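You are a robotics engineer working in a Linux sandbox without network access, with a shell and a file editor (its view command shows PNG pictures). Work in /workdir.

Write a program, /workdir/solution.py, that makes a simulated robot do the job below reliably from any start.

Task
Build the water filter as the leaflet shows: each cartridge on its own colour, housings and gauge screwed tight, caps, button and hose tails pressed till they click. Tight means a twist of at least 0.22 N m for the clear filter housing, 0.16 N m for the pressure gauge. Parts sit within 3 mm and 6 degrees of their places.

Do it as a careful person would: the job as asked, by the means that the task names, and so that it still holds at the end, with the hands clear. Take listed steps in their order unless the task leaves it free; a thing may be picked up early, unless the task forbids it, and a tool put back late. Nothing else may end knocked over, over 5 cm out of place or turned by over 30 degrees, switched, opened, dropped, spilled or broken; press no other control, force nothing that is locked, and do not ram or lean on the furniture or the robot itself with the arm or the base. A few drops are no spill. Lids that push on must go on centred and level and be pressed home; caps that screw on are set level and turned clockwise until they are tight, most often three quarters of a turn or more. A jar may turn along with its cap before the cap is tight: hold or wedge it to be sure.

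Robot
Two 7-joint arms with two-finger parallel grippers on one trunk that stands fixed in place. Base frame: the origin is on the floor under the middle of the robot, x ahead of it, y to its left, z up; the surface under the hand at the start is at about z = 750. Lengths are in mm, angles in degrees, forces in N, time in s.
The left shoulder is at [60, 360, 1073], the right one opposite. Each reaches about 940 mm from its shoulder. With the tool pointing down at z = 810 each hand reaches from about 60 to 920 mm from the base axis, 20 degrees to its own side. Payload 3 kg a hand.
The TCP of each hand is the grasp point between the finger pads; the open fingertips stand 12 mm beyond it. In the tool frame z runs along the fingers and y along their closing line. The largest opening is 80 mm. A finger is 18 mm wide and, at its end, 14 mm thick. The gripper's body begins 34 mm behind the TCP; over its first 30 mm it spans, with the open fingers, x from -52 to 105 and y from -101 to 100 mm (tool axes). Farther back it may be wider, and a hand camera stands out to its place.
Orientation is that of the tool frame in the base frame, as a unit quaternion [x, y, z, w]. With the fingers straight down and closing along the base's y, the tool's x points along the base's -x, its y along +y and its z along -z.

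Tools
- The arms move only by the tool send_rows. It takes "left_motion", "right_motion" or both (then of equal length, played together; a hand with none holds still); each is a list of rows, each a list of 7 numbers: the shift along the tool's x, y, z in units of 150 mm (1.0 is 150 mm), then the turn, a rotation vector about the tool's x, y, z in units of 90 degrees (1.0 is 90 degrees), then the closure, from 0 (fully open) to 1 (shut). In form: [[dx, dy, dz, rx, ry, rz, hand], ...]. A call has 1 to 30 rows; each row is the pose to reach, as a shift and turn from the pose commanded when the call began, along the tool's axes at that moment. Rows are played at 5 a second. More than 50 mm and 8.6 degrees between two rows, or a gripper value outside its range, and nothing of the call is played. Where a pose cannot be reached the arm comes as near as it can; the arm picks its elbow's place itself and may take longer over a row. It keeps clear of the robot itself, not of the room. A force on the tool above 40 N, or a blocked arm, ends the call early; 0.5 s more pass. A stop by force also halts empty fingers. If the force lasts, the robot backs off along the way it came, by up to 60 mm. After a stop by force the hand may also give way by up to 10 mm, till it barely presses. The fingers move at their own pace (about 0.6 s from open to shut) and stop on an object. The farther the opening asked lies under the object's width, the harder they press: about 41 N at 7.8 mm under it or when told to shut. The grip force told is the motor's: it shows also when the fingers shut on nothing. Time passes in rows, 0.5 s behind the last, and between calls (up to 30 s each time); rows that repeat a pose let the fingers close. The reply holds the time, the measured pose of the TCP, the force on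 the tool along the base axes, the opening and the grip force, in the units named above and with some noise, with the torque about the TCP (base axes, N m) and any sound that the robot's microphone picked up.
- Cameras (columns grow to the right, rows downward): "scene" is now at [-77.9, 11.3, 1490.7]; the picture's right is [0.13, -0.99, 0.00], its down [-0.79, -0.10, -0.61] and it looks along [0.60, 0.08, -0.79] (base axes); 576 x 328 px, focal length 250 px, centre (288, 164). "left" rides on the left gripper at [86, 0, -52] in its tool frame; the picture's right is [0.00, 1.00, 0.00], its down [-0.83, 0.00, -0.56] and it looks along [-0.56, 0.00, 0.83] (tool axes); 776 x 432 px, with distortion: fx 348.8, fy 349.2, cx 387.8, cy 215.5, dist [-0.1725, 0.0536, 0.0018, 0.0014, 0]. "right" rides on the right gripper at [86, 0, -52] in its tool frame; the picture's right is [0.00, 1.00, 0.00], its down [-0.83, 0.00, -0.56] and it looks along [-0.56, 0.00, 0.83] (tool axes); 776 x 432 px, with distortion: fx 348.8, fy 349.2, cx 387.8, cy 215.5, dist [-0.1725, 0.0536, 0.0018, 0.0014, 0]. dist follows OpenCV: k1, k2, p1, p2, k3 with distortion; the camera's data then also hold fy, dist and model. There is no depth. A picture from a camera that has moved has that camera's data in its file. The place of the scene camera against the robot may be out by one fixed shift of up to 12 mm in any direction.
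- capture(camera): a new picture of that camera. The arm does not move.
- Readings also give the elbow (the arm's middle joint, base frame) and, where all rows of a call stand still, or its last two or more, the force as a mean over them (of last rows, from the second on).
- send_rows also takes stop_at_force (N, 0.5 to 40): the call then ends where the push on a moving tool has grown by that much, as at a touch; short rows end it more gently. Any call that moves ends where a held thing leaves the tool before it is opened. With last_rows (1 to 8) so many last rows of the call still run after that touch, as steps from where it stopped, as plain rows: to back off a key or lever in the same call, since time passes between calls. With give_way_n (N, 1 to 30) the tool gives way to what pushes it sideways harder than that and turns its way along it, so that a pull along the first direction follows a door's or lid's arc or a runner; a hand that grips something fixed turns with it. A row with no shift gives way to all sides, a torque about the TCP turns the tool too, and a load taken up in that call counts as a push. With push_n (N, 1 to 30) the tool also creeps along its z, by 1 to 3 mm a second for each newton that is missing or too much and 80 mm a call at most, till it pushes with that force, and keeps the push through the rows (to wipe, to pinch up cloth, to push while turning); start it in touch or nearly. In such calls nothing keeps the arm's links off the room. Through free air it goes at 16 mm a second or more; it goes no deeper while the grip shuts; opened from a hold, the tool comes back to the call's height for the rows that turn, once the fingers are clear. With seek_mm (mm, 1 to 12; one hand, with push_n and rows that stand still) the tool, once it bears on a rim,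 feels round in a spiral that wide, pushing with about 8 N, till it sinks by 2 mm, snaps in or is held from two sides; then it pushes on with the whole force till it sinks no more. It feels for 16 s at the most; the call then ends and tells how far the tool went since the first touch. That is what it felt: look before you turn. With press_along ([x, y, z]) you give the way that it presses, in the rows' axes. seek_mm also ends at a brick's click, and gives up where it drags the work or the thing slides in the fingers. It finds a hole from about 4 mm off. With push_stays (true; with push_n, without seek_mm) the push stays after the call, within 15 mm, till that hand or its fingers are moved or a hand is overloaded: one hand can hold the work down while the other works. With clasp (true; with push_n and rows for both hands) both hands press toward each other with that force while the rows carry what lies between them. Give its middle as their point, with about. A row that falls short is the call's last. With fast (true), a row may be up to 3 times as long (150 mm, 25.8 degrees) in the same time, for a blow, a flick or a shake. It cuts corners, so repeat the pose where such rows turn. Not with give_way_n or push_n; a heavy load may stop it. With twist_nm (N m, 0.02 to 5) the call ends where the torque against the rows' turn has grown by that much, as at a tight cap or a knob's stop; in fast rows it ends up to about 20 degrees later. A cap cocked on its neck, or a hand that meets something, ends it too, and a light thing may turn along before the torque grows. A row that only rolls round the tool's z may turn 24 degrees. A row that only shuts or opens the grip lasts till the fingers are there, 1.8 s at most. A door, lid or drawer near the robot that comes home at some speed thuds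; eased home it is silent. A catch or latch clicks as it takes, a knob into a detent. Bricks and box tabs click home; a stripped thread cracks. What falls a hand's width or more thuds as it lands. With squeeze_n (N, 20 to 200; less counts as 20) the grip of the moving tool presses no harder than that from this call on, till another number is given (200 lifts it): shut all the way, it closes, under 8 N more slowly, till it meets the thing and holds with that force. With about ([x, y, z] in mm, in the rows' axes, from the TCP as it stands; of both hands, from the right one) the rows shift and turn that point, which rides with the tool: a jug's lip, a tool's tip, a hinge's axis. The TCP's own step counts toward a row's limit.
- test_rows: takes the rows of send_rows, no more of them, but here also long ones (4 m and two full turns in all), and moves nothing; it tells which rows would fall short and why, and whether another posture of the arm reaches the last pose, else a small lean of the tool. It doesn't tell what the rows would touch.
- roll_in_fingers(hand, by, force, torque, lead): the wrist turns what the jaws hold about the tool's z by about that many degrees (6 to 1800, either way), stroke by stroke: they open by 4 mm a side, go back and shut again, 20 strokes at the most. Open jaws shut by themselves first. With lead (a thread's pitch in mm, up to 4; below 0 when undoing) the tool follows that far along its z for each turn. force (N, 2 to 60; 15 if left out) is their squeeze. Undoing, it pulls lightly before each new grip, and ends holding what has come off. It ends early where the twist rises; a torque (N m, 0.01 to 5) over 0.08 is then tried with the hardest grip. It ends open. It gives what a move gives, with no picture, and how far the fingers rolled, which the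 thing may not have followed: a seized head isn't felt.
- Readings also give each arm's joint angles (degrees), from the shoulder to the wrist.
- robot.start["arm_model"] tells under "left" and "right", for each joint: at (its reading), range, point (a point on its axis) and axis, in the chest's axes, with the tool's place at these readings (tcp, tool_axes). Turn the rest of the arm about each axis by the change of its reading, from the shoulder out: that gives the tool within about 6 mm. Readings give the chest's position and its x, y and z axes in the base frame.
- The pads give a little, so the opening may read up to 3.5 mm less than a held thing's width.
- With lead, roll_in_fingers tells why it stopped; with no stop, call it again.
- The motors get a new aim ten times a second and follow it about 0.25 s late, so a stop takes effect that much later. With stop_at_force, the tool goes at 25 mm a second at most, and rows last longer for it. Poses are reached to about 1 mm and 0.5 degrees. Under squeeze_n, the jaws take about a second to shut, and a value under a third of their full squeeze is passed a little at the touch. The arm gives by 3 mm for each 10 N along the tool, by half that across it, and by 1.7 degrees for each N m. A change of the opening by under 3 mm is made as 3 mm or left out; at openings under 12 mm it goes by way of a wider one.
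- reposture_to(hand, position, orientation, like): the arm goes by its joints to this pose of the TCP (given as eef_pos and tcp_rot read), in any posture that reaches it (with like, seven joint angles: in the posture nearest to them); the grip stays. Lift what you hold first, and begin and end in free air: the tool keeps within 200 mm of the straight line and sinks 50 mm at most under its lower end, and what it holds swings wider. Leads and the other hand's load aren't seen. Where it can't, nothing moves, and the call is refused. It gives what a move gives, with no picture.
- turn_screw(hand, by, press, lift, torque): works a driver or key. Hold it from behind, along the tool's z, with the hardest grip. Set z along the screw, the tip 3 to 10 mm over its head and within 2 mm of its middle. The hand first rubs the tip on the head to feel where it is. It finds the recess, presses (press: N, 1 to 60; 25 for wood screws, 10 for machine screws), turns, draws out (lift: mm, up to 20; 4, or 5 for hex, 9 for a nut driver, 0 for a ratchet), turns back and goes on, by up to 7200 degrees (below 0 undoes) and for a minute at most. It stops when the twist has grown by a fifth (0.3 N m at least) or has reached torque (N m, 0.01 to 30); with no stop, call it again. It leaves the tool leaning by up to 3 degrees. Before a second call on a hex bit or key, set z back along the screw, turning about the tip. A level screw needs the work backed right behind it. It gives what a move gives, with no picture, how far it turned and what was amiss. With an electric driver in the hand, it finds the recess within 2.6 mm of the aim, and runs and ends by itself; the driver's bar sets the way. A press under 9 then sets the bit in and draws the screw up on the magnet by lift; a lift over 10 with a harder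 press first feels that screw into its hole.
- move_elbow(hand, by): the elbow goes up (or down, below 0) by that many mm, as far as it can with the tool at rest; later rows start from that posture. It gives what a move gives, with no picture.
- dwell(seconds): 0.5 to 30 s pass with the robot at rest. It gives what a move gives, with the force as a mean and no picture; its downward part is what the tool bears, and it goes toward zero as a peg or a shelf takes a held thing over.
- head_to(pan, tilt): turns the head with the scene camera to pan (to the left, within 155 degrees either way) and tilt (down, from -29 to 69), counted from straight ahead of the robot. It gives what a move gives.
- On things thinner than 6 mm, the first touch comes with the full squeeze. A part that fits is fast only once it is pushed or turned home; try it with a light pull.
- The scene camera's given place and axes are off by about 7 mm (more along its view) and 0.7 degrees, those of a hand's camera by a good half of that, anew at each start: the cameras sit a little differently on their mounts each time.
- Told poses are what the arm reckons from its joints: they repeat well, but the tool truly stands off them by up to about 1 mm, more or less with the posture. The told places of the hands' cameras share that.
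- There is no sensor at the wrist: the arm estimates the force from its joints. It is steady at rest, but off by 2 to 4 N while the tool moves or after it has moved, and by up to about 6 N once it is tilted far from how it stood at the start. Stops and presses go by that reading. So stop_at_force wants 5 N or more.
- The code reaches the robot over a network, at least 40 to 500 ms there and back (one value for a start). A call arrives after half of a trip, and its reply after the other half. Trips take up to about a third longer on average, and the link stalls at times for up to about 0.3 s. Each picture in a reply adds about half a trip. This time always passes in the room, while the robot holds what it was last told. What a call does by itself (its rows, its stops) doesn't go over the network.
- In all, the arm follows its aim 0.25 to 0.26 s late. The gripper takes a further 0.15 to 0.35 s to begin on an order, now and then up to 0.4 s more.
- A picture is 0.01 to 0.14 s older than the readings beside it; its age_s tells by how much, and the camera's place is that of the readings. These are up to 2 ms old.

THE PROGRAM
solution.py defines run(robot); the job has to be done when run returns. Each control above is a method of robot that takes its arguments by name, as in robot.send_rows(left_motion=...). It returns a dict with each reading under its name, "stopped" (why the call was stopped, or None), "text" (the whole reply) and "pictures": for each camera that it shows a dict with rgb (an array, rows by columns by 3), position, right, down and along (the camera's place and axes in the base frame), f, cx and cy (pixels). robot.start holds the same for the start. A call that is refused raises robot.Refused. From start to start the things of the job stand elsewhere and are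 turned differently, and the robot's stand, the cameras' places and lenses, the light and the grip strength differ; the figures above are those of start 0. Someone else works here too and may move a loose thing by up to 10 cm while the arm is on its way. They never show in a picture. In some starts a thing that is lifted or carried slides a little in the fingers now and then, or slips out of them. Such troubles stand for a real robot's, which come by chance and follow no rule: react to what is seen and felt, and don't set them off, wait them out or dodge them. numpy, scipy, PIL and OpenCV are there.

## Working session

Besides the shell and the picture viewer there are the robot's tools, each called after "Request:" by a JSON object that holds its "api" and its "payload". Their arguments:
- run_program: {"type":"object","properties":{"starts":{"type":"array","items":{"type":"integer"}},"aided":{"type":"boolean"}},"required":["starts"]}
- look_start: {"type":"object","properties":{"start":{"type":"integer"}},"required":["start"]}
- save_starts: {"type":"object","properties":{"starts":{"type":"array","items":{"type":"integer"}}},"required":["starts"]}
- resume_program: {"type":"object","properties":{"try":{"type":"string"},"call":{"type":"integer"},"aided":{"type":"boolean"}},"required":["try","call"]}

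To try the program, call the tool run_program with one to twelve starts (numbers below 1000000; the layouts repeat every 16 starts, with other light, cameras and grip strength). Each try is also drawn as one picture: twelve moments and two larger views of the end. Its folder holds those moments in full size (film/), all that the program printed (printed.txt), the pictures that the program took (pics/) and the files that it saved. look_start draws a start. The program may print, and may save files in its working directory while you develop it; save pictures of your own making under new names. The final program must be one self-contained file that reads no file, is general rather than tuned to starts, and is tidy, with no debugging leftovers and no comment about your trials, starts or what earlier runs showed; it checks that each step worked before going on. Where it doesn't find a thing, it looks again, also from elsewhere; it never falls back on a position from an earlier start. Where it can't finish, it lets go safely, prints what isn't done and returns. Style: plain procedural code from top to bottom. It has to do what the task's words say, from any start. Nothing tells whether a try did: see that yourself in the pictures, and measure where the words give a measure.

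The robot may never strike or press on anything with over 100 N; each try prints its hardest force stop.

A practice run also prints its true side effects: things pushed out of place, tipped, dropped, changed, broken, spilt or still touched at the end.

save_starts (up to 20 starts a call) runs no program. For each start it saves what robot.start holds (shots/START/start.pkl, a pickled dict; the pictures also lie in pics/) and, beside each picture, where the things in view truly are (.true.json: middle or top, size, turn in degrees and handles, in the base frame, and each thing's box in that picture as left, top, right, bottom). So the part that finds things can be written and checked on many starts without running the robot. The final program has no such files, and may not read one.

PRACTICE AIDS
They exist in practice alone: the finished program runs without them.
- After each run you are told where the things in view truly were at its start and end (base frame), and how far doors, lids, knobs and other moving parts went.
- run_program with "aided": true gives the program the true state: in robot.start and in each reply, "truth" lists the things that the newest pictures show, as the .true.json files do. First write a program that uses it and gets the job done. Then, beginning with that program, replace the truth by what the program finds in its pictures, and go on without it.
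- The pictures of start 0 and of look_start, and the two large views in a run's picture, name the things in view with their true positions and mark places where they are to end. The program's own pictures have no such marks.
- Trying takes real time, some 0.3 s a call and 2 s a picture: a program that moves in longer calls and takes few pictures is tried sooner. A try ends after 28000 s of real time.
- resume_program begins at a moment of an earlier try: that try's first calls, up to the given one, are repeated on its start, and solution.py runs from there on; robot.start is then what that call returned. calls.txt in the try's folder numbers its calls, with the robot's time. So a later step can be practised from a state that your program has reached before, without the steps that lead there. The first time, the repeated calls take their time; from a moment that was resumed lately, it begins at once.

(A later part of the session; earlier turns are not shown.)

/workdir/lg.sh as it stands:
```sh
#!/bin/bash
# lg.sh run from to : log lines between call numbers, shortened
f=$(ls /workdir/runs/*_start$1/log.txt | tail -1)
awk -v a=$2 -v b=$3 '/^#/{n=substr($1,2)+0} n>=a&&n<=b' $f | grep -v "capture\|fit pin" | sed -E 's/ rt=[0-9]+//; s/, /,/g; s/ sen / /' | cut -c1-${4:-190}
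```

Request:
{"api": "run_program", "payload": {"starts": [304,305,306,307,308,309], "aided": true}}

```text
start 304: the program ran to its end; ended at 603 s after 224 calls; force stops 0; side effects: none; picture: runs/032_start304/film.png
truly, at the start (base frame, mm): blue filter base middle [564.0, 43.0, 790.0], turned 95.0 degrees; red sealing ring middle [398.0, -250.0, 772.0], turned -90.0 degrees; white sediment cartridge middle [423.0, 427.0, 810.0], turned 132.0 degrees; red sealing ring middle [490.0, -250.0, 772.0], turned -90.0 degrees; black carbon cartridge middle [601.0, 307.0, 810.0], turned -173.0 degrees; red sealing ring middle [582.0, -250.0, 772.0], turned -90.0 degrees; orange resin cartridge middle [418.0, 19.0, 810.0], turned 58.0 degrees; brass hose tail middle [434.0, -84.0, 766.0], turned -46.0 degrees; brass hose tail middle [333.0, -34.0, 761.0], turned -178.0 degrees; yellow air vent button middle [386.0, 319.0, 766.0], turned 132.0 degrees; pressure gauge middle [337.0, -332.0, 766.0], turned 172.0 degrees; green end cap middle [493.0, -142.0, 764.0], turned -58.0 degrees; green end cap middle [367.0, -102.0, 764.0], turned 37.0 degrees; green end cap middle [663.0, -138.0, 757.0], turned 153.0 degrees; clear filter housing middle [354.0, 384.0, 784.0], turned -15.0 degrees; clear filter housing middle [374.0, 119.0, 784.0], turned -124.0 degrees
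truly, at the end (base frame, mm): blue filter base middle [564.0, 43.0, 790.0], turned 95.0 degrees; red sealing ring middle [536.0, 125.0, 790.0], turned -88.0 degrees; white sediment cartridge middle [423.0, 427.0, 810.0], turned 132.0 degrees; red sealing ring middle [543.0, 41.0, 790.0], turned -88.0 degrees; black carbon cartridge middle [601.0, 307.0, 810.0], turned -173.0 degrees; red sealing ring middle [551.0, -44.0, 790.0], turned -78.0 degrees; orange resin cartridge middle [418.0, 19.0, 810.0], turned 58.0 degrees; brass hose tail middle [598.0, 154.0, 806.0], turned -118.0 degrees; brass hose tail middle [617.0, -61.0, 806.0], turned -124.0 degrees; yellow air vent button middle [386.0, 319.0, 766.0], turned 132.0 degrees; pressure gauge middle [337.0, -332.0, 766.0], turned 172.0 degrees; green end cap middle [493.0, -142.0, 764.0], turned -58.0 degrees; green end cap middle [367.0, -102.0, 764.0], turned 37.0 degrees; green end cap middle [663.0, -138.0, 757.0], turned 153.0 degrees; clear filter housing middle [355.0, 384.0, 784.0], turned -15.0 degrees; clear filter housing middle [374.0, 119.0, 784.0], turned -124.0 degrees
Trying again because the ring has slipped.
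Trying again because the ring has slipped.
Trying again because the ring has slipped.
The water filter is built.

start 305: the program ran to its end; ended at 646 s after 246 calls; force stops 1, the hardest at 40 N; side effects: none; picture: runs/032_start305/film.png
truly, at the start (base frame, mm): blue filter base middle [698.0, 3.0, 789.0], turned 87.0 degrees; red sealing ring middle [486.0, -343.0, 772.0], turned -91.0 degrees; white sediment cartridge middle [571.0, 193.0, 810.0], turned -9.0 degrees; red sealing ring middle [578.0, -345.0, 772.0], turned -91.0 degrees; black carbon cartridge middle [701.0, 192.0, 810.0], turned 42.0 degrees; red sealing ring middle [670.0, -347.0, 772.0], turned -91.0 degrees; orange resin cartridge middle [449.0, 211.0, 810.0], turned 144.0 degrees; brass hose tail middle [580.0, 72.0, 766.0], turned 59.0 degrees; brass hose tail middle [503.0, 10.0, 766.0], turned 149.0 degrees; yellow air vent button middle [519.0, -194.0, 766.0], turned -16.0 degrees; pressure gauge middle [506.0, -75.0, 772.0], turned 164.0 degrees; green end cap middle [436.0, 78.0, 763.0], turned 64.0 degrees; green end cap middle [586.0, -209.0, 764.0], turned 21.0 degrees; green end cap middle [692.0, -191.0, 764.0], turned -113.0 degrees; clear filter housing middle [470.0, 345.0, 783.0], turned -10.0 degrees; clear filter housing middle [583.0, 326.0, 784.0], turned 104.0 degrees
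truly, at the end (base frame, mm): blue filter base middle [699.0, 2.0, 789.0], turned 87.0 degrees; red sealing ring middle [682.0, 89.0, 789.0], turned 20.0 degrees; white sediment cartridge middle [572.0, 193.0, 810.0], turned -9.0 degrees; red sealing ring middle [674.0, -82.0, 790.0], turned -86.0 degrees; black carbon cartridge middle [702.0, 192.0, 810.0], turned 42.0 degrees; red sealing ring middle [679.0, 3.0, 790.0], turned -75.0 degrees; orange resin cartridge middle [449.0, 211.0, 810.0], turned 144.0 degrees; brass hose tail middle [747.0, 108.0, 803.0], turned -29.0 degrees; brass hose tail middle [738.0, -107.0, 803.0], turned 117.0 degrees; yellow air vent button middle [744.0, 43.0, 794.0], turned -14.0 degrees; pressure gauge middle [506.0, -75.0, 772.0], turned 164.0 degrees; green end cap middle [436.0, 78.0, 762.0], turned 64.0 degrees; green end cap middle [587.0, -209.0, 764.0], turned 21.0 degrees; green end cap middle [692.0, -191.0, 764.0], turned -113.0 degrees; clear filter housing middle [470.0, 345.0, 783.0], turned -10.0 degrees; clear filter housing middle [583.0, 326.0, 784.0], turned 104.0 degrees
Trying again because the ring has slipped.
Trying again because the ring has slipped.
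Trying again because the ring has slipped.
The water filter is built.

start 306: the program ran to its end; ended at 444 s after 140 calls; force stops 1, the hardest at 40 N; side effects: none; picture: runs/032_start306/film.png
truly, at the start (base frame, mm): blue filter base middle [525.0, 12.0, 790.0], turned -91.0 degrees; red sealing ring middle [390.0, -297.0, 772.0], turned -91.0 degrees; white sediment cartridge middle [540.0, 351.0, 810.0], turned -83.0 degrees; red sealing ring middle [482.0, -298.0, 772.0], turned -91.0 degrees; black carbon cartridge middle [653.0, 174.0, 803.0], turned 50.0 degrees; red sealing ring middle [574.0, -298.0, 772.0], turned -91.0 degrees; orange resin cartridge middle [540.0, 202.0, 810.0], turned 25.0 degrees; brass hose tail middle [417.0, -134.0, 766.0], turned 47.0 degrees; yellow air vent button middle [431.0, 170.0, 766.0], turned 169.0 degrees; pressure gauge middle [414.0, -57.0, 772.0], turned -146.0 degrees; green end cap middle [336.0, -21.0, 763.0], turned 94.0 degrees; green end cap middle [443.0, -177.0, 764.0], turned 54.0 degrees; green end cap middle [660.0, -206.0, 757.0], turned -16.0 degrees; clear filter housing middle [362.0, 72.0, 784.0], turned 55.0 degrees; clear filter housing middle [455.0, 357.0, 784.0], turned -17.0 degrees; clear filter housing middle [580.0, 422.0, 782.0], turned 143.0 degrees
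truly, at the end (base frame, mm): blue filter base middle [525.0, 12.0, 790.0], turned -91.0 degrees; red sealing ring middle [545.0, -72.0, 790.0], turned -86.0 degrees; white sediment cartridge middle [540.0, 351.0, 810.0], turned -83.0 degrees; red sealing ring middle [546.0, 13.0, 790.0], turned -89.0 degrees; black carbon cartridge middle [653.0, 174.0, 803.0], turned 50.0 degrees; red sealing ring middle [547.0, 96.0, 790.0], turned -39.0 degrees; orange resin cartridge middle [540.0, 202.0, 810.0], turned 25.0 degrees; brass hose tail middle [417.0, -134.0, 766.0], turned 47.0 degrees; yellow air vent button middle [431.0, 170.0, 766.0], turned 169.0 degrees; pressure gauge middle [414.0, -57.0, 772.0], turned -146.0 degrees; green end cap middle [336.0, -21.0, 763.0], turned 94.0 degrees; green end cap middle [443.0, -177.0, 764.0], turned 54.0 degrees; green end cap middle [660.0, -206.0, 757.0], turned -16.0 degrees; clear filter housing middle [362.0, 72.0, 784.0], turned 55.0 degrees; clear filter housing middle [455.0, 357.0, 784.0], turned -17.0 degrees; clear filter housing middle [580.0, 422.0, 782.0], turned 146.0 degrees
Trying again because the ring has slipped.
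Trying again because the ring has slipped.
Trying again because the ring has slipped.
The water filter is built.

start 307: the program ran to its end; ended at 385 s after 136 calls; force stops 2, the hardest at 40 N; side effects: none; picture: runs/032_start307/film.png
truly, at the start (base frame, mm): blue filter base middle [528.0, 75.0, 790.0], turned -91.0 degrees; red sealing ring middle [405.0, -297.0, 772.0], turned -90.0 degrees; white sediment cartridge middle [532.0, 251.0, 810.0], turned -88.0 degrees; red sealing ring middle [497.0, -297.0, 772.0], turned -90.0 degrees; black carbon cartridge middle [639.0, 255.0, 810.0], turned -176.0 degrees; red sealing ring middle [589.0, -297.0, 772.0], turned -90.0 degrees; orange resin cartridge middle [413.0, 143.0, 810.0], turned -113.0 degrees; brass hose tail middle [386.0, 26.0, 766.0], turned 116.0 degrees; brass hose tail middle [433.0, 74.0, 766.0], turned 148.0 degrees; yellow air vent button middle [366.0, 201.0, 766.0], turned 100.0 degrees; pressure gauge middle [331.0, -106.0, 764.0], turned -96.0 degrees; green end cap middle [364.0, -193.0, 764.0], turned -124.0 degrees; green end cap middle [419.0, -60.0, 764.0], turned 6.0 degrees; green end cap middle [721.0, -227.0, 757.0], turned 158.0 degrees; clear filter housing middle [371.0, 318.0, 785.0], turned 33.0 degrees; clear filter housing middle [499.0, 378.0, 784.0], turned 82.0 degrees
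truly, at the end (base frame, mm): blue filter base middle [528.0, 75.0, 790.0], turned -91.0 degrees; red sealing ring middle [548.0, -10.0, 790.0], turned -93.0 degrees; white sediment cartridge middle [532.0, 251.0, 810.0], turned -88.0 degrees; red sealing ring middle [550.0, 73.0, 790.0], turned -91.0 degrees; black carbon cartridge middle [639.0, 255.0, 810.0], turned -176.0 degrees; red sealing ring middle [552.0, 159.0, 790.0], turned 49.0 degrees; orange resin cartridge middle [413.0, 143.0, 810.0], turned -113.0 degrees; brass hose tail middle [386.0, 26.0, 766.0], turned 116.0 degrees; brass hose tail middle [433.0, 74.0, 766.0], turned 148.0 degrees; yellow air vent button middle [366.0, 201.0, 766.0], turned 100.0 degrees; pressure gauge middle [331.0, -106.0, 764.0], turned -96.0 degrees; green end cap middle [364.0, -193.0, 764.0], turned -124.0 degrees; green end cap middle [419.0, -60.0, 764.0], turned 6.0 degrees; green end cap middle [721.0, -227.0, 757.0], turned 158.0 degrees; clear filter housing middle [367.0, 315.0, 784.0], turned 35.0 degrees; clear filter housing middle [499.0, 378.0, 784.0], turned 82.0 degrees
Trying again because the ring has slipped.
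Trying again because the ring has slipped.
Trying again because the ring has slipped.
The water filter is built.

start 308: the program ran to its end; ended at 1279 s after 495 calls; force stops 0; side effects: none; picture: runs/032_start308/film.png
truly, at the start (base frame, mm): blue filter base middle [530.0, 110.0, 790.0], turned -90.0 degrees; red sealing ring middle [398.0, -200.0, 772.0], turned -90.0 degrees; white sediment cartridge middle [497.0, 547.0, 766.0], turned -5.0 degrees; red sealing ring middle [490.0, -200.0, 772.0], turned -90.0 degrees; black carbon cartridge middle [703.0, 411.0, 767.0], turned -84.0 degrees; red sealing ring middle [582.0, -200.0, 772.0], turned -90.0 degrees; orange resin cartridge middle [407.0, 9.0, 810.0], turned -169.0 degrees; brass hose tail middle [405.0, 115.0, 766.0], turned 29.0 degrees; brass hose tail middle [461.0, -54.0, 766.0], turned -86.0 degrees; yellow air vent button middle [335.0, 376.0, 758.0], turned 143.0 degrees; pressure gauge middle [351.0, 78.0, 772.0], turned -135.0 degrees; green end cap middle [413.0, -55.0, 764.0], turned -162.0 degrees; green end cap middle [332.0, -16.0, 757.0], turned 157.0 degrees; green end cap middle [668.0, -181.0, 757.0], turned -5.0 degrees; clear filter housing middle [327.0, 614.0, 777.0], turned -79.0 degrees; clear filter housing middle [325.0, 219.0, 781.0], turned -127.0 degrees
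truly, at the end (base frame, mm): blue filter base middle [530.0, 109.0, 790.0], turned -90.0 degrees; red sealing ring middle [553.0, 197.0, 802.0], turned -71.0 degrees; white sediment cartridge middle [497.0, 547.0, 766.0], turned -5.0 degrees; red sealing ring middle [536.0, 157.0, 799.0], turned -106.0 degrees; black carbon cartridge middle [703.0, 411.0, 767.0], turned -84.0 degrees; red sealing ring middle [525.0, 207.0, 805.0], turned -87.0 degrees; orange resin cartridge middle [407.0, 9.0, 810.0], turned -169.0 degrees; brass hose tail middle [405.0, 115.0, 766.0], turned 29.0 degrees; brass hose tail middle [461.0, -54.0, 766.0], turned -86.0 degrees; yellow air vent button middle [335.0, 376.0, 758.0], turned 143.0 degrees; pressure gauge middle [351.0, 78.0, 772.0], turned -135.0 degrees; green end cap middle [413.0, -55.0, 764.0], turned -162.0 degrees; green end cap middle [332.0, -16.0, 757.0], turned 157.0 degrees; green end cap middle [668.0, -181.0, 757.0], turned -5.0 degrees; clear filter housing middle [324.0, 219.0, 781.0], turned -127.0 degrees; clear filter housing middle [597.0, 466.0, 784.0], turned -105.0 degrees
Trying again because the ring has slipped.
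Trying again because the fingers did not get the ring.
Trying again because the ring does not sit at its place.
Trying again because the ring does not sit at its place.
Trying again because the ring does not sit at its place.
Trying again because the ring does not sit at its place.
Trying again because the ring is not seen on its seat.
Trying again because the fingers did not get the ring.
Trying again because the ring has slipped.
Trying again because the ring does not come free.
Trying again because the ring does not sit at its place.
Trying again because the ring does not sit at its place.
Trying again because the ring does not sit at its place.
Stopped because the ring does not sit at its place. Not done: ring (white), ring (black), ring (orange)

start 309: the program ran to its end; ended at 438 s after 153 calls; force stops 0; side effects: none; picture: runs/032_start309/film.png
truly, at the start (base frame, mm): blue filter base middle [481.0, 51.0, 790.0], turned -78.0 degrees; red sealing ring middle [353.0, -289.0, 772.0], turned -90.0 degrees; white sediment cartridge middle [450.0, 255.0, 810.0], turned 104.0 degrees; red sealing ring middle [445.0, -290.0, 772.0], turned -90.0 degrees; black carbon cartridge middle [565.0, 258.0, 810.0], turned -7.0 degrees; red sealing ring middle [537.0, -290.0, 772.0], turned -90.0 degrees; orange resin cartridge middle [398.0, 268.0, 810.0], turned -13.0 degrees; brass hose tail middle [330.0, 189.0, 766.0], turned -82.0 degrees; brass hose tail middle [333.0, 117.0, 766.0], turned -98.0 degrees; yellow air vent button middle [330.0, -6.0, 766.0], turned 113.0 degrees; pressure gauge middle [380.0, -151.0, 772.0], turned 86.0 degrees; green end cap middle [329.0, -134.0, 764.0], turned -172.0 degrees; green end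 cap middle [467.0, -149.0, 764.0], turned 166.0 degrees; green end cap middle [597.0, -200.0, 762.0], turned 164.0 degrees; clear filter housing middle [322.0, 340.0, 784.0], turned 12.0 degrees; clear filter housing middle [431.0, 403.0, 783.0], turned 40.0 degrees
truly, at the end (base frame, mm): blue filter base middle [479.0, 50.0, 790.0], turned -78.0 degrees; red sealing ring middle [518.0, -29.0, 790.0], turned -19.0 degrees; white sediment cartridge middle [450.0, 255.0, 810.0], turned 104.0 degrees; red sealing ring middle [501.0, 54.0, 790.0], turned -80.0 degrees; black carbon cartridge middle [565.0, 259.0, 810.0], turned -7.0 degrees; red sealing ring middle [482.0, 138.0, 790.0], turned -81.0 degrees; orange resin cartridge middle [398.0, 268.0, 810.0], turned -13.0 degrees; brass hose tail middle [330.0, 189.0, 766.0], turned -82.0 degrees; brass hose tail middle [333.0, 117.0, 766.0], turned -98.0 degrees; yellow air vent button middle [330.0, -6.0, 766.0], turned 113.0 degrees; pressure gauge middle [380.0, -151.0, 772.0], turned 86.0 degrees; green end cap middle [329.0, -134.0, 764.0], turned -172.0 degrees; green end cap middle [507.0, -201.0, 764.0], turned 168.0 degrees; green end cap middle [597.0, -200.0, 762.0], turned 164.0 degrees; clear filter housing middle [322.0, 340.0, 784.0], turned 12.0 degrees; clear filter housing middle [431.0, 403.0, 783.0], turned 40.0 degrees
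Trying again because the ring has slipped.
Trying again because the ring has slipped.
Trying again because the fingers did not get the ring.
Trying again because the ring has slipped.
The water filter is built.
```

```bash
cd /workdir; grep -h "DROP\|^PLAN\|^TROUBLE\|^seated\|STOP.*limit" runs/032_start30[4-79]/log.txt | cut -c1-130 | grep -v "tail>\|button>" | awk '{printf "%s | ", $0} /^seated/{print ""}' | sed -E 's/PLAN #[0-9]+ t=[0-9.]+ //g; s/TROUBLE #[0-9]+ the ring has slipped/S/g; s/ tilt [0-9]+ cost [0-9]+ mount//g; s/end ring \[[^]]*\]//g' | cut -c1-260; ./lg.sh 308 44 100 170 | grep -v "fit \(white\|black\|orange\|cap\|tail\|gauge\|housing\|button\|base\)" | cut -c1-170
```

```text
ring>white: right  | DROP [-0.2, 12.2, 0.0] 12.15 | S | PLAN #139 finish ('ring', 'white') | seated ring [-1.6, 10.0, 11.0] 24.49 | 
seated ring [-0.1, -0.3, 1.1] 3.07 | 
ring>black: right  | DROP [15.4, 1.1, 0.0] 15.41 | S | PLAN #173 finish ('ring', 'black') | seated ring [13.0, -2.5, 11.1] 23.83 | 
seated ring [-0.9, 0.5, 1.0] 2.64 | 
ring>orange: left  | DROP [-13.2, 6.6, 0.0] 14.72 | S | PLAN #207 finish ('ring', 'orange') | seated ring [-10.3, 8.9, 12.1] 24.19 | 
seated ring [0.5, -0.9, 1.1] 1.55 | 
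ring>white: right  | #150 sen t=383.0 rt=800 squee=20 R1 [579.1 -319.9 785.0] F[1.4 0.5 0.7] T-0.06 o10.1 q3=19 q7=21 STOP row 1 (right hand): F passed | DROP [9.4, 2.0, 0.0] 9.58 | S | PLAN #163 finish ('ring', 'white') | seated ring [7.7, 1.7, 11.3] 24.48 | 
seated ring [0.1, 0.4, 1.1] 3.18 | 
ring>black: right  | DROP [-11.8, 3.8, 0.0] 12.39 | S | PLAN #196 finish ('ring', 'black') | seated ring [-13.1, 1.3, 13.1] 26.26 | 
seated ring [0.7, -0.7, 1.1] 2.87 | 
ring>orange: right  | DROP [-5.9, -6.9, 0.0] 9.07 | S | PLAN #231 finish ('ring', 'orange') | seated ring [-5.6, -7.4, 11.9] 24.54 | 
seated ring [0.5, 1.0, 1.0] 1.19 | 
ring>white: right  | DROP [13.4, 0.6, 0.0] 13.39 | S | PLAN #52 finish ('ring', 'white') | seated ring [12.8, -1.1, 12.1] 24.88 | 
seated ring [-0.2, -0.7, 0.7] 1.66 | 
ring>black: right  | #76 sen t=248.2 rt=606 squee=20 R1 [494.4 -276.6 784.8] F[-0.4 0.2 -0.8] T0.04 o9.9 q3=27 q7=67 STOP row 1 (right hand): F passed  | DROP [1.2, -9.7, 0.0] 9.76 | S | PLAN #89 finish ('ring', 'black') | seated ring [1.1, -8.6, 11.8] 24.67 |
seated ring [-0.6, 0.8, 0.9] 2.96 | 
ring>orange: left  | DROP [-14.2, -3.9, 0.0] 14.7 | S | PLAN #123 finish ('ring', 'orange') | seated ring [-13.5, -3.6, 12.5] 24.75 | 
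seated ring [-0.2, 0.6, 0.9] 2.5 | 
ring>white: right  | DROP [-11.6, -2.4, 0.0] 11.86 | S | PLAN #53 finish ('ring', 'white') | seated ring [-9.9, -1.5, 11.2] 24.41 | 
seated ring [0.6, -0.2, 1.1] 1.48 | 
ring>black: right  | #70 sen t=214.9 rt=604 stop_=7 R16 [498.3 -272.3 785.2] F[-0.1 -0.3 2.4] T-0.09 o14.1 q3=27 q7=36 STOP row 16 (right hand): F pass | #73 sen t=219.3 rt=613 squee=20 R1 [498.3 -272.7 785.2] F[1.4 0.3 2.3] T-0.06 o5.3 q3=27 q7=36 STOP row 1 
seated ring [0.4, -1.3, 0.9] 2.71 | 
ring>orange: left  | DROP [-8.7, -10.3, 0.0] 13.46 | S | PLAN #120 finish ('ring', 'orange') | seated ring [-9.6, -9.5, 12.1] 24.05 | 
seated ring [0.3, 0.9, 1.1] 1.52 | 
ring>white: right  | DROP [31.6, -21.8, 0.0] 38.34 | S | ring>white: left  | seated ring [0.1, 0.3, 0.7] 0.77 | 
ring>black: right  | DROP [-20.7, -3.3, 0.0] 20.96 | S | ring>black: right  | TROUBLE #96 the fingers did not get the ring | PLAN #103 finish ('ring', 'black') | seated ring [-5.0, 0.2, 11.4] 20.42 | 
seated ring [0.8, 0.4, 0.9] 2.62 | 
ring>orange: left  | S | ring>orange: right  | seated ring [-0.5, 0.9, 2.2] 3.0 | 
#44 t=129.7  R2 [544.7 192.1 852.1] F[1.8 -1.2 0.0] T-0.01 o15.6 q3=36 q7=65 
#45 t=131.5  R5 [544.7 192.3 881.0] F[0.7 0.1 0.1] T0.02 o0.0 q3=37 q7=65 
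TROUBLE #45 the ring has slipped
#46 t=134.3 stop_=7 R11 [545.2 192.4 931.3] F[3.4 -2.1 -1.6] T0.01 o0.0 q3=38 q7=64 
#47 t=141.1  R28 [577.3 173.7 1006.9] F[1.8 -0.5 0.5] T0.2 o79.4 q3=52 q7=-79 
#49 t=146.1  R19 [570.6 218.8 1006.3] F[-0.6 -0.3 0.8] T0.08 o79.4 q3=66 q7=-150 
#51 t=153.4  R30 [541.6 222.2 1006.4] F[1.4 -1.0 -0.8] T-0.03 o79.4 q3=46 q7=24 
#52 t=157.6  R17 [525.9 224.4 1006.1] F[1.1 -1.5 0.9] T-0.03 o79.4 q3=36 q7=114 
  fit ring  0.26/-8 moved [-5.3,-19.0,16.2] 14.7d -45 -50 -52 -62 -45 -59 -60 -56 -46 -45 -52 -64 -52 -47 -61 -52 -50 -51 -62 -63 -59 -55 -49 -54 -55 -61 -61 -60 -62 -65 
STOCK base[530 110 790]t0s0.63; ring[398 -200 772]t0s0.81; ring[582 -201 772]t0s0.78; ring[544 168 807]t39s0.91; cap[332 -16 757]t0s0.77; cap[668 -181 757]t0s0.89; cap[41
PLAN #53 t=157.6 ring>white: left end ring [544.0,168.0,807.0] tilt 39 cost 6 mount
#54 t=183.6  R29 [301.0 -579.8 1120.6] F[0.9 -0.1 -0.3] T0.01 o79.4 q3=-14 q7=-33 
#55 rep t=185.0  R0 [300.2 -580.4 1119.7] F[1.0 -0.7 1.1] T0.05 o79.4 q3=-1 q7=-42 
#56 t=190.7  L20 [525.8 182.6 887.3] F[0.8 -0.3 -1.8] T-0.13 o14.1 q3=31 q7=73 
  fit ring  0.84/45 moved [-0.2,-0.7,-0.4] 1.3d ERR[-0.8 0.1 0.7] tilt 40/39
#58 t=195.1 stop_=7 L16 [526.3 181.5 827.9] F[1.1 -3.4 -0.1] T0.06 o14.1 q3=27 q7=81 
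#59 t=196.1  L2 [526.3 181.6 828.0] F[1.1 -3.4 -0.1] T0.05 o14.1 q3=28 q7=81 
#60 t=197.8 squee=20 L1 [526.3 181.8 827.3] F[0.7 -2.2 -1.0] T0.06 o0.0 q3=27 q7=81 
#61 t=199.1 squee=200 L1 [526.3 181.8 827.3] F[0.8 -2.1 -1.0] T0.05 o17.0 q3=27 q7=81 
TROUBLE #61 the fingers did not get the ring
#62 t=202.1 stop_=7 L11 [526.0 182.0 877.3] F[0.4 0.4 -6.1] T-0.28 o17.0 q3=32 q7=75 
#63 t=209.1  L30 [575.3 185.5 1005.9] F[0.6 -1.5 -2.8] T-0.06 o80.1 q3=40 q7=-109 
#64 t=210.6  L4 [577.5 186.5 1006.0] F[-0.7 -0.1 -1.8] T0.0 o80.1 q3=40 q7=-115 
#66 t=215.0  L16 [534.8 204.4 1006.2] F[1.7 -0.7 -2.0] T0.05 o80.1 q3=39 q7=-44 
#68 t=219.4  L16 [507.1 168.0 1006.2] F[1.1 -0.4 -3.3] T-0.06 o80.1 q3=36 q7=19 
  fit ring  0.90/142 moved [-1.3,-3.6,-7.3] 18.6d ERR[0.0 0.1 0.7] tilt 21/21
STOCK base[530 110 790]t0s0.71; ring[398 -200 772]t0s0.81; ring[582 -201 772]t0s0.78; ring[543 164 800]t21s0.90; cap[332 -16 757]t0s0.77; cap[668 -181 757]t0s0.89; cap[41
PLAN #69 t=219.4 ring>white: right end ring [582.0,-201.0,772.0] tilt 0 cost 8 mount
#70 t=234.3  L18 [299.3 579.8 1119.3] F[2.1 -0.1 -1.7] T-0.07 o80.1 q3=-4 q7=-40 
#71 t=242.3  R22 [584.8 -176.7 845.6] F[1.9 -1.7 -0.7] T-0.01 o14.5 q3=31 q7=36 
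  fit ring  0.81/41 moved [0.2,0.5,0.2] 0.3d ERR[0.4 -0.1 -0.3] tilt 0/0
#73 t=246.6 stop_=7 R16 [582.8 -174.3 784.8] F[0.1 -1.4 2.6] T-0.04 o14.6 q3=25 q7=40 
#74 t=247.7  R2 [582.8 -174.3 784.8] F[0.0 -1.6 2.6] T-0.05 o14.6 q3=25 q7=40 
#75 t=249.9 squee=20 R1 [583.2 -174.2 784.7] F[0.1 -1.4 4.9] T0.02 o5.3 q3=25 q7=40 
  fit ring right 0.30/1 moved [0.9,-0.3,3.3] 0.1d ERR[0.4 0.4 0.8] tilt 0/6
#77 t=252.0 stop_=7 R5 [583.2 -174.8 804.1] F[2.7 -1.1 1.6] T-0.13 o5.3 q3=28 q7=39 
#78 t=257.4  R22 [551.3 222.6 862.4] F[1.1 -0.2 -0.7] T0.01 o5.3 q3=28 q7=61 
  fit ring right 0.73/21 moved [-0.7,0.1,-0.4] 5.1d ERR[-0.3 0.4 -0.1] tilt 5/6
#80 t=260.9 stop_=7 R11 [552.7 223.4 824.5] F[1.9 0.6 -0.4] T-0.04 o5.3 q3=29 q7=62 
  fit ring right 0.74/18 moved [-0.0,-0.0,0.2] 0.2d ERR[0.1 0.2 0.2] tilt 6/6
#82 t=263.3 stop_=7 R5 [552.7 219.7 818.7] F[1.6 -0.1 1.9] T0.04 o5.3 q3=29 q7=62 
  height ring 48.67 aside [0.4,0.1,-0.0] clicked False
#83 t=264.9  R2 [552.2 219.7 819.0] F[2.2 -0.3 0.2] T-0.06 o8.5 q3=29 q7=62 
#84 t=266.8 stop_=7 R6 [553.0 224.2 844.4] F[0.9 -0.6 0.6] T0.02 o8.5 q3=26 q7=61 
#85 t=268.1  R3 [552.3 227.6 878.8] F[1.0 0.0 -0.2] T-0.03 o8.5 q3=27 q7=61 
  fit ring  0.82/33 moved [1.3,0.6,12.7] 28.1d 2 0 -4 -6 5 -1 33 -2 -4 -5 -4 -1 29 33 -15 -5 -10 -7 -7 -5 -4 -12 -11 -14 -20 -7 -16 -11 -11 -12 -9 -10 -8 -13 -13 -14 -13 
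seated ring [1.3,0.6,12.7] 28.08
#87 t=275.2  R20 [552.4 194.7 847.6] F[3.4 -0.3 0.9] T-0.01 o72.4 q3=41 q7=-23 
#88 t=279.5 stop_=7 R18 [551.7 194.5 803.6] F[0.9 -0.2 0.2] T0.04 o72.4 q3=39 q7=-23 
#89 t=280.9 stop_=7 R3 [550.7 194.0 803.7] F[1.3 -0.1 -0.4] T-0.01 o72.4 q3=39 q7=-23 
#90 t=282.4 squee=200 R1 [550.7 194.0 803.6] F[1.4 -0.1 -0.3] T-0.01 o53.7 q3=39 q7=-23 STOP row 1 (right hand): the held thing left the tool; cp is now the measured one
#91 t=283.4 squee=200 R1 [550.7 194.0 803.6] F[1.2 0.0 -0.2] T-0.01 o53.7 q3=39 q7=-23 
#92 t=285.0 squee=200 R1 [550.7 194.0 803.6] F[1.2 0.1 -0.2] T0.0 o61.9 q3=39 q7=-23 
#93 t=286.1  R2 [550.9 194.1 829.5] F[1.2 -1.3 -0.1] T0.07 o61.9 q3=40 q7=-23 
#94 t=287.6 squee=200 R1 [551.1 194.0 829.6] F[1.3 -1.2 -0.1] T0.06 o35.9 q3=40 q7=-23 
#95 t=289.4 stop_=7 R7 [551.1 195.1 825.9] F[1.1 -1.5 1.1] T-0.08 o35.9 q3=40 q7=-23 STOP row 5 (right hand): F changed by as much as was asked; cp now lies on the row's 
#96 t=291.1 stop_=7 R6 [550.2 194.5 825.3] F[1.2 -1.6 0.7] T-0.11 o35.9 q3=39 q7=-23 STOP row 5 (right hand): F changed by as much as was asked; cp now lies on the row's 
#97 t=292.2 squee=200 R1 [550.7 193.4 825.2] F[1.1 -1.0 -0.6] T-0.06 o46.9 q3=39 q7=-23 
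#98 t=293.8 stop_=7 R10 [550.9 194.0 824.0] F[0.2 -1.3 1.4] T-0.13 o46.9 q3=39 q7=-23 STOP row 4 (right hand): F changed by as much as was asked; cp now lies on the row's
#99 t=295.4 stop_=7 R9 [551.0 194.4 823.8] F[0.3 -0.3 2.1] T-0.1 o46.9 q3=39 q7=-23 STOP row 4 (right hand): F changed by as much as was asked; cp now lies on the row's l
#100 t=297.1  R5 [550.8 193.7 883.2] F[0.4 0.3 0.5] T-0.14 o46.9 q3=41 q7=-24 
```

```bash
cd /workdir; cat t66.py; sed -n '/^def solids/,/^$/p;/^def finger_boxes/,/^$/p' src/e_model.py; ./lg.sh 309 44 66 150 | grep -v "fit \(white\|black\|orange\|cap\|tail\|gauge\|housing\|button\|base\)\|STOCK" | cut -c1-150;  ./lg.sh 309 88 103 150 | grep -v "fit \(white\|black\|orange\|cap\|tail\|gauge\|housing\|button\|base\)\|STOCK" | cut -c1-150
```

```text
from ld import *
import re
def one(a):
    s,n,step=a
    v=capture(s,n);S['failed']=[];S['step']=step;S.update(pickle.load(open(rundir(s)+'/maps.pkl','rb')));S['shelf']=740
    if n==36: S['failed']=[]
    mounts={h:mounting(h) for h in HANDS};p=next_move(step[0],mounts)
    h=p['hand'];out=[s,n,h,p['use'],p['part']['kind'],round(p['cost']),p['width'],p['p'].round(),'z',p['rot'][:,2].round(2),'x',p['rot'][:,0].round(2)]
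    for up in (0,60):
        q,_=postures(h,p['p']-up*p['rot'][:,2],p['rot']);pts=forward(h,q)[2][0]
        sh=np.array([60,360*SIDE[OTHER[h]],1073.])
        out+=['| wrist',pts[5].round(),'d',np.linalg.norm(pts[5]-sh).round(),'elbow',pts[3].round()]
    return out
if __name__=='__main__':
    B=('button','button')
    for r in pmap(one,[(268,45,B),(268,60,B),(268,80,B),(264,86,("tail","out"))]): print(*r)
    q,_=postures('left',np.array([300,580,1120.]),DOWN) if 'arms' in S else (None,None)
def finger_boxes(gap):
    """Lower and upper corners in the tool's axes."""
    half = gap / 2
    boxes = [((-9, half, -6), (9, half + 14.5, 12)), ((-10, half + 8, -14), (10, half + 21, -5)),
             ((-11, half + 11, -34), (11, half + 27, -14))]
    return boxes + [((a[0], -b[1], a[2]), (b[0], -a[1], b[2])) for a, b in boxes]

def solids(things, clear_too=False):
    """The tubes (colour, foot, axis, radii, length) and boxes (colour, place, axes, corners) of these things."""
    tubes, boxes = [], []
    for thing in things:
        p, rot = thing["p"], thing["rot"]
        tubes += [(c, p + rot @ (x, y, z0), rot[:, 2], inner, outer, z1 - z0)
                  for c, x, y, inner, outer, z0, z1 in own_tubes(thing["kind"]) if clear_too or c != "clear"]
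        if thing["kind"] == "base":
            boxes += [("blue", p, rot, (-x, -y, 2.2), (x, y, SLAB - 1)) for x, y in ((HALF_X, HALF_Y - CORNER), (HALF_X - CORNER, HALF_Y))]
    return tubes, boxes

#44 t=127.7  R2 [494.0 129.8 851.0] F[-0.3 -0.6 -0.3] T-0.08 o16.3 q3=44 q7=12 
#45 t=129.4  R5 [494.0 129.1 881.5] F[0.3 -0.7 -0.2] T-0.07 o0.0 q3=46 q7=11 
TROUBLE #45 the ring has slipped
#46 t=132.3 stop_=7 R11 [494.3 129.2 931.5] F[0.5 0.4 -1.6] T-0.19 o0.0 q3=49 q7=8 
#47 t=136.2  R14 [456.6 120.5 1006.0] F[0.5 -0.6 -0.3] T-0.13 o79.6 q3=47 q7=44 
#49 t=140.6  R16 [493.7 91.2 1006.1] F[1.1 -0.8 0.3] T-0.17 o79.6 q3=54 q7=-22 
#51 t=145.2  R17 [531.1 119.1 1006.0] F[1.0 -1.7 -0.7] T-0.02 o79.6 q3=64 q7=-86 
  fit ring  0.04/-45 moved [-0.0,0.3,0.4] 0.3d -45 -51 -55 -61 -45 -58 -46 -37 -47 -59 -63 -66 -55 -47 -41 -48 -67 -71 -69 -70 -65 -63 -47 -50 -52 -55
PLAN #52 t=145.2 ring>white: left end ring [518.0,118.0,799.0] tilt 20 cost 6 mount
#53 t=174.3  R30 [299.5 -579.6 1121.7] F[0.3 0.5 -0.1] T-0.06 o79.6 q3=133 q7=5 
#54 t=175.5  R2 [299.9 -580.2 1120.4] F[0.6 -0.1 0.4] T-0.09 o79.6 q3=132 q7=5 
#55 rep t=181.5  R0 [299.8 -579.8 1119.6] F[-0.4 -0.4 -0.4] T-0.03 o79.6 q3=-0 q7=-42 
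#56 t=187.5  L23 [556.3 123.9 864.8] F[-1.8 1.4 -2.0] T-0.03 o14.3 q3=20 q7=-11 
  fit ring  0.77/38 moved [-0.2,0.4,0.2] 0.9d ERR[0.6 0.4 -0.2] tilt 20/19
#58 t=191.9 stop_=7 L16 [538.5 133.8 808.4] F[-2.7 -0.1 0.0] T-0.13 o14.3 q3=19 q7=-9 
#59 t=193.0  L2 [538.5 133.7 808.6] F[-2.5 -0.1 0.0] T-0.15 o14.3 q3=19 q7=-9 
#60 t=195.3 squee=20 L1 [538.4 134.7 808.8] F[-1.4 -0.8 -0.4] T-0.21 o5.5 q3=19 q7=-9 
  fit ring left 0.66/19 moved [-0.1,0.8,0.5] 0.5d ERR[0.4 1.1 0.2] tilt 20/20
#62 t=197.5 stop_=7 L5 [538.4 134.8 828.6] F[-0.8 1.2 -3.5] T-0.11 o5.5 q3=19 q7=-10 
#63 t=201.3  L14 [511.6 138.3 861.9] F[-1.0 0.0 -3.2] T-0.24 o5.5 q3=29 q7=-54 
  fit ring left 0.74/22 moved [0.4,0.1,-0.6] 0.9d ERR[0.5 0.3 0.1] tilt 1/2
#65 t=204.8 stop_=7 L11 [510.9 137.9 824.7] F[-0.3 -1.2 -1.9] T-0.05 o5.5 q3=25 q7=-50 
  fit ring left 0.74/22 moved [-0.1,-0.1,0.1] 0.2d ERR[0.7 -0.1 0.1] tilt 1/2
#88 t=261.8  R20 [530.7 72.1 1006.0] F[0.9 -1.6 -0.6] T-0.06 o79.8 q3=84 q7=-96 
  fit ring  0.90/138 moved [-15.9,-4.0,19.1] 46.0d -39 -44 -49 -48 -39 -44 -43 -52 -44 -58 -59 -58 -56 -55 -20 21 13 -51 -62 -60 -60 -61 -49 -29 -2 22
PLAN #89 t=261.8 ring>black: right end ring [484.0,51.0,808.0] tilt 46 cost 12 mount
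#90 t=276.8  R30 [494.3 28.6 893.7] F[1.6 -0.3 -1.2] T-0.16 o13.8 q3=63 q7=42 
#91 t=277.9  R2 [494.0 28.7 883.9] F[1.5 0.0 -0.5] T-0.08 o13.8 q3=62 q7=43 
  fit ring  0.86/47 moved [-0.1,0.4,0.7] 1.2d ERR[0.5 0.5 0.4] tilt 47/46
#93 t=282.1 stop_=7 R15 [493.7 28.4 824.9] F[0.4 0.0 -0.4] T-0.04 o13.8 q3=55 q7=46 
#94 t=283.2  R2 [493.6 28.5 825.1] F[0.4 0.0 -0.3] T-0.04 o13.8 q3=55 q7=46 
#95 t=284.7 squee=20 R1 [493.6 28.5 825.1] F[1.1 -0.1 -0.4] T-0.03 o3.2 q3=55 q7=46 
#96 t=285.6 squee=200 R1 [493.5 28.5 825.1] F[1.3 0.2 -0.7] T-0.04 o17.2 q3=55 q7=46 
TROUBLE #96 the fingers did not get the ring
#97 t=288.3 stop_=7 R10 [493.7 28.9 875.5] F[0.8 -0.6 0.0] T-0.06 o17.2 q3=61 q7=43 
#98 t=291.9  R13 [446.5 42.3 1006.6] F[-1.0 -0.3 0.0] T-0.02 o80.0 q3=72 q7=48 
#100 t=296.5  R17 [483.2 13.5 1005.6] F[1.0 -1.3 -0.2] T-0.11 o80.0 q3=79 q7=-16 
#102 t=301.6  R20 [520.0 41.5 1006.6] F[0.0 -1.0 -1.5] T-0.1 o80.0 q3=87 q7=-81 
  fit ring  0.83/140 moved [10.9,3.8,-7.4] 23.4d ERR[1.0 -0.3 0.4] tilt 26/24
PLAN #103 finish ('ring','black')
```

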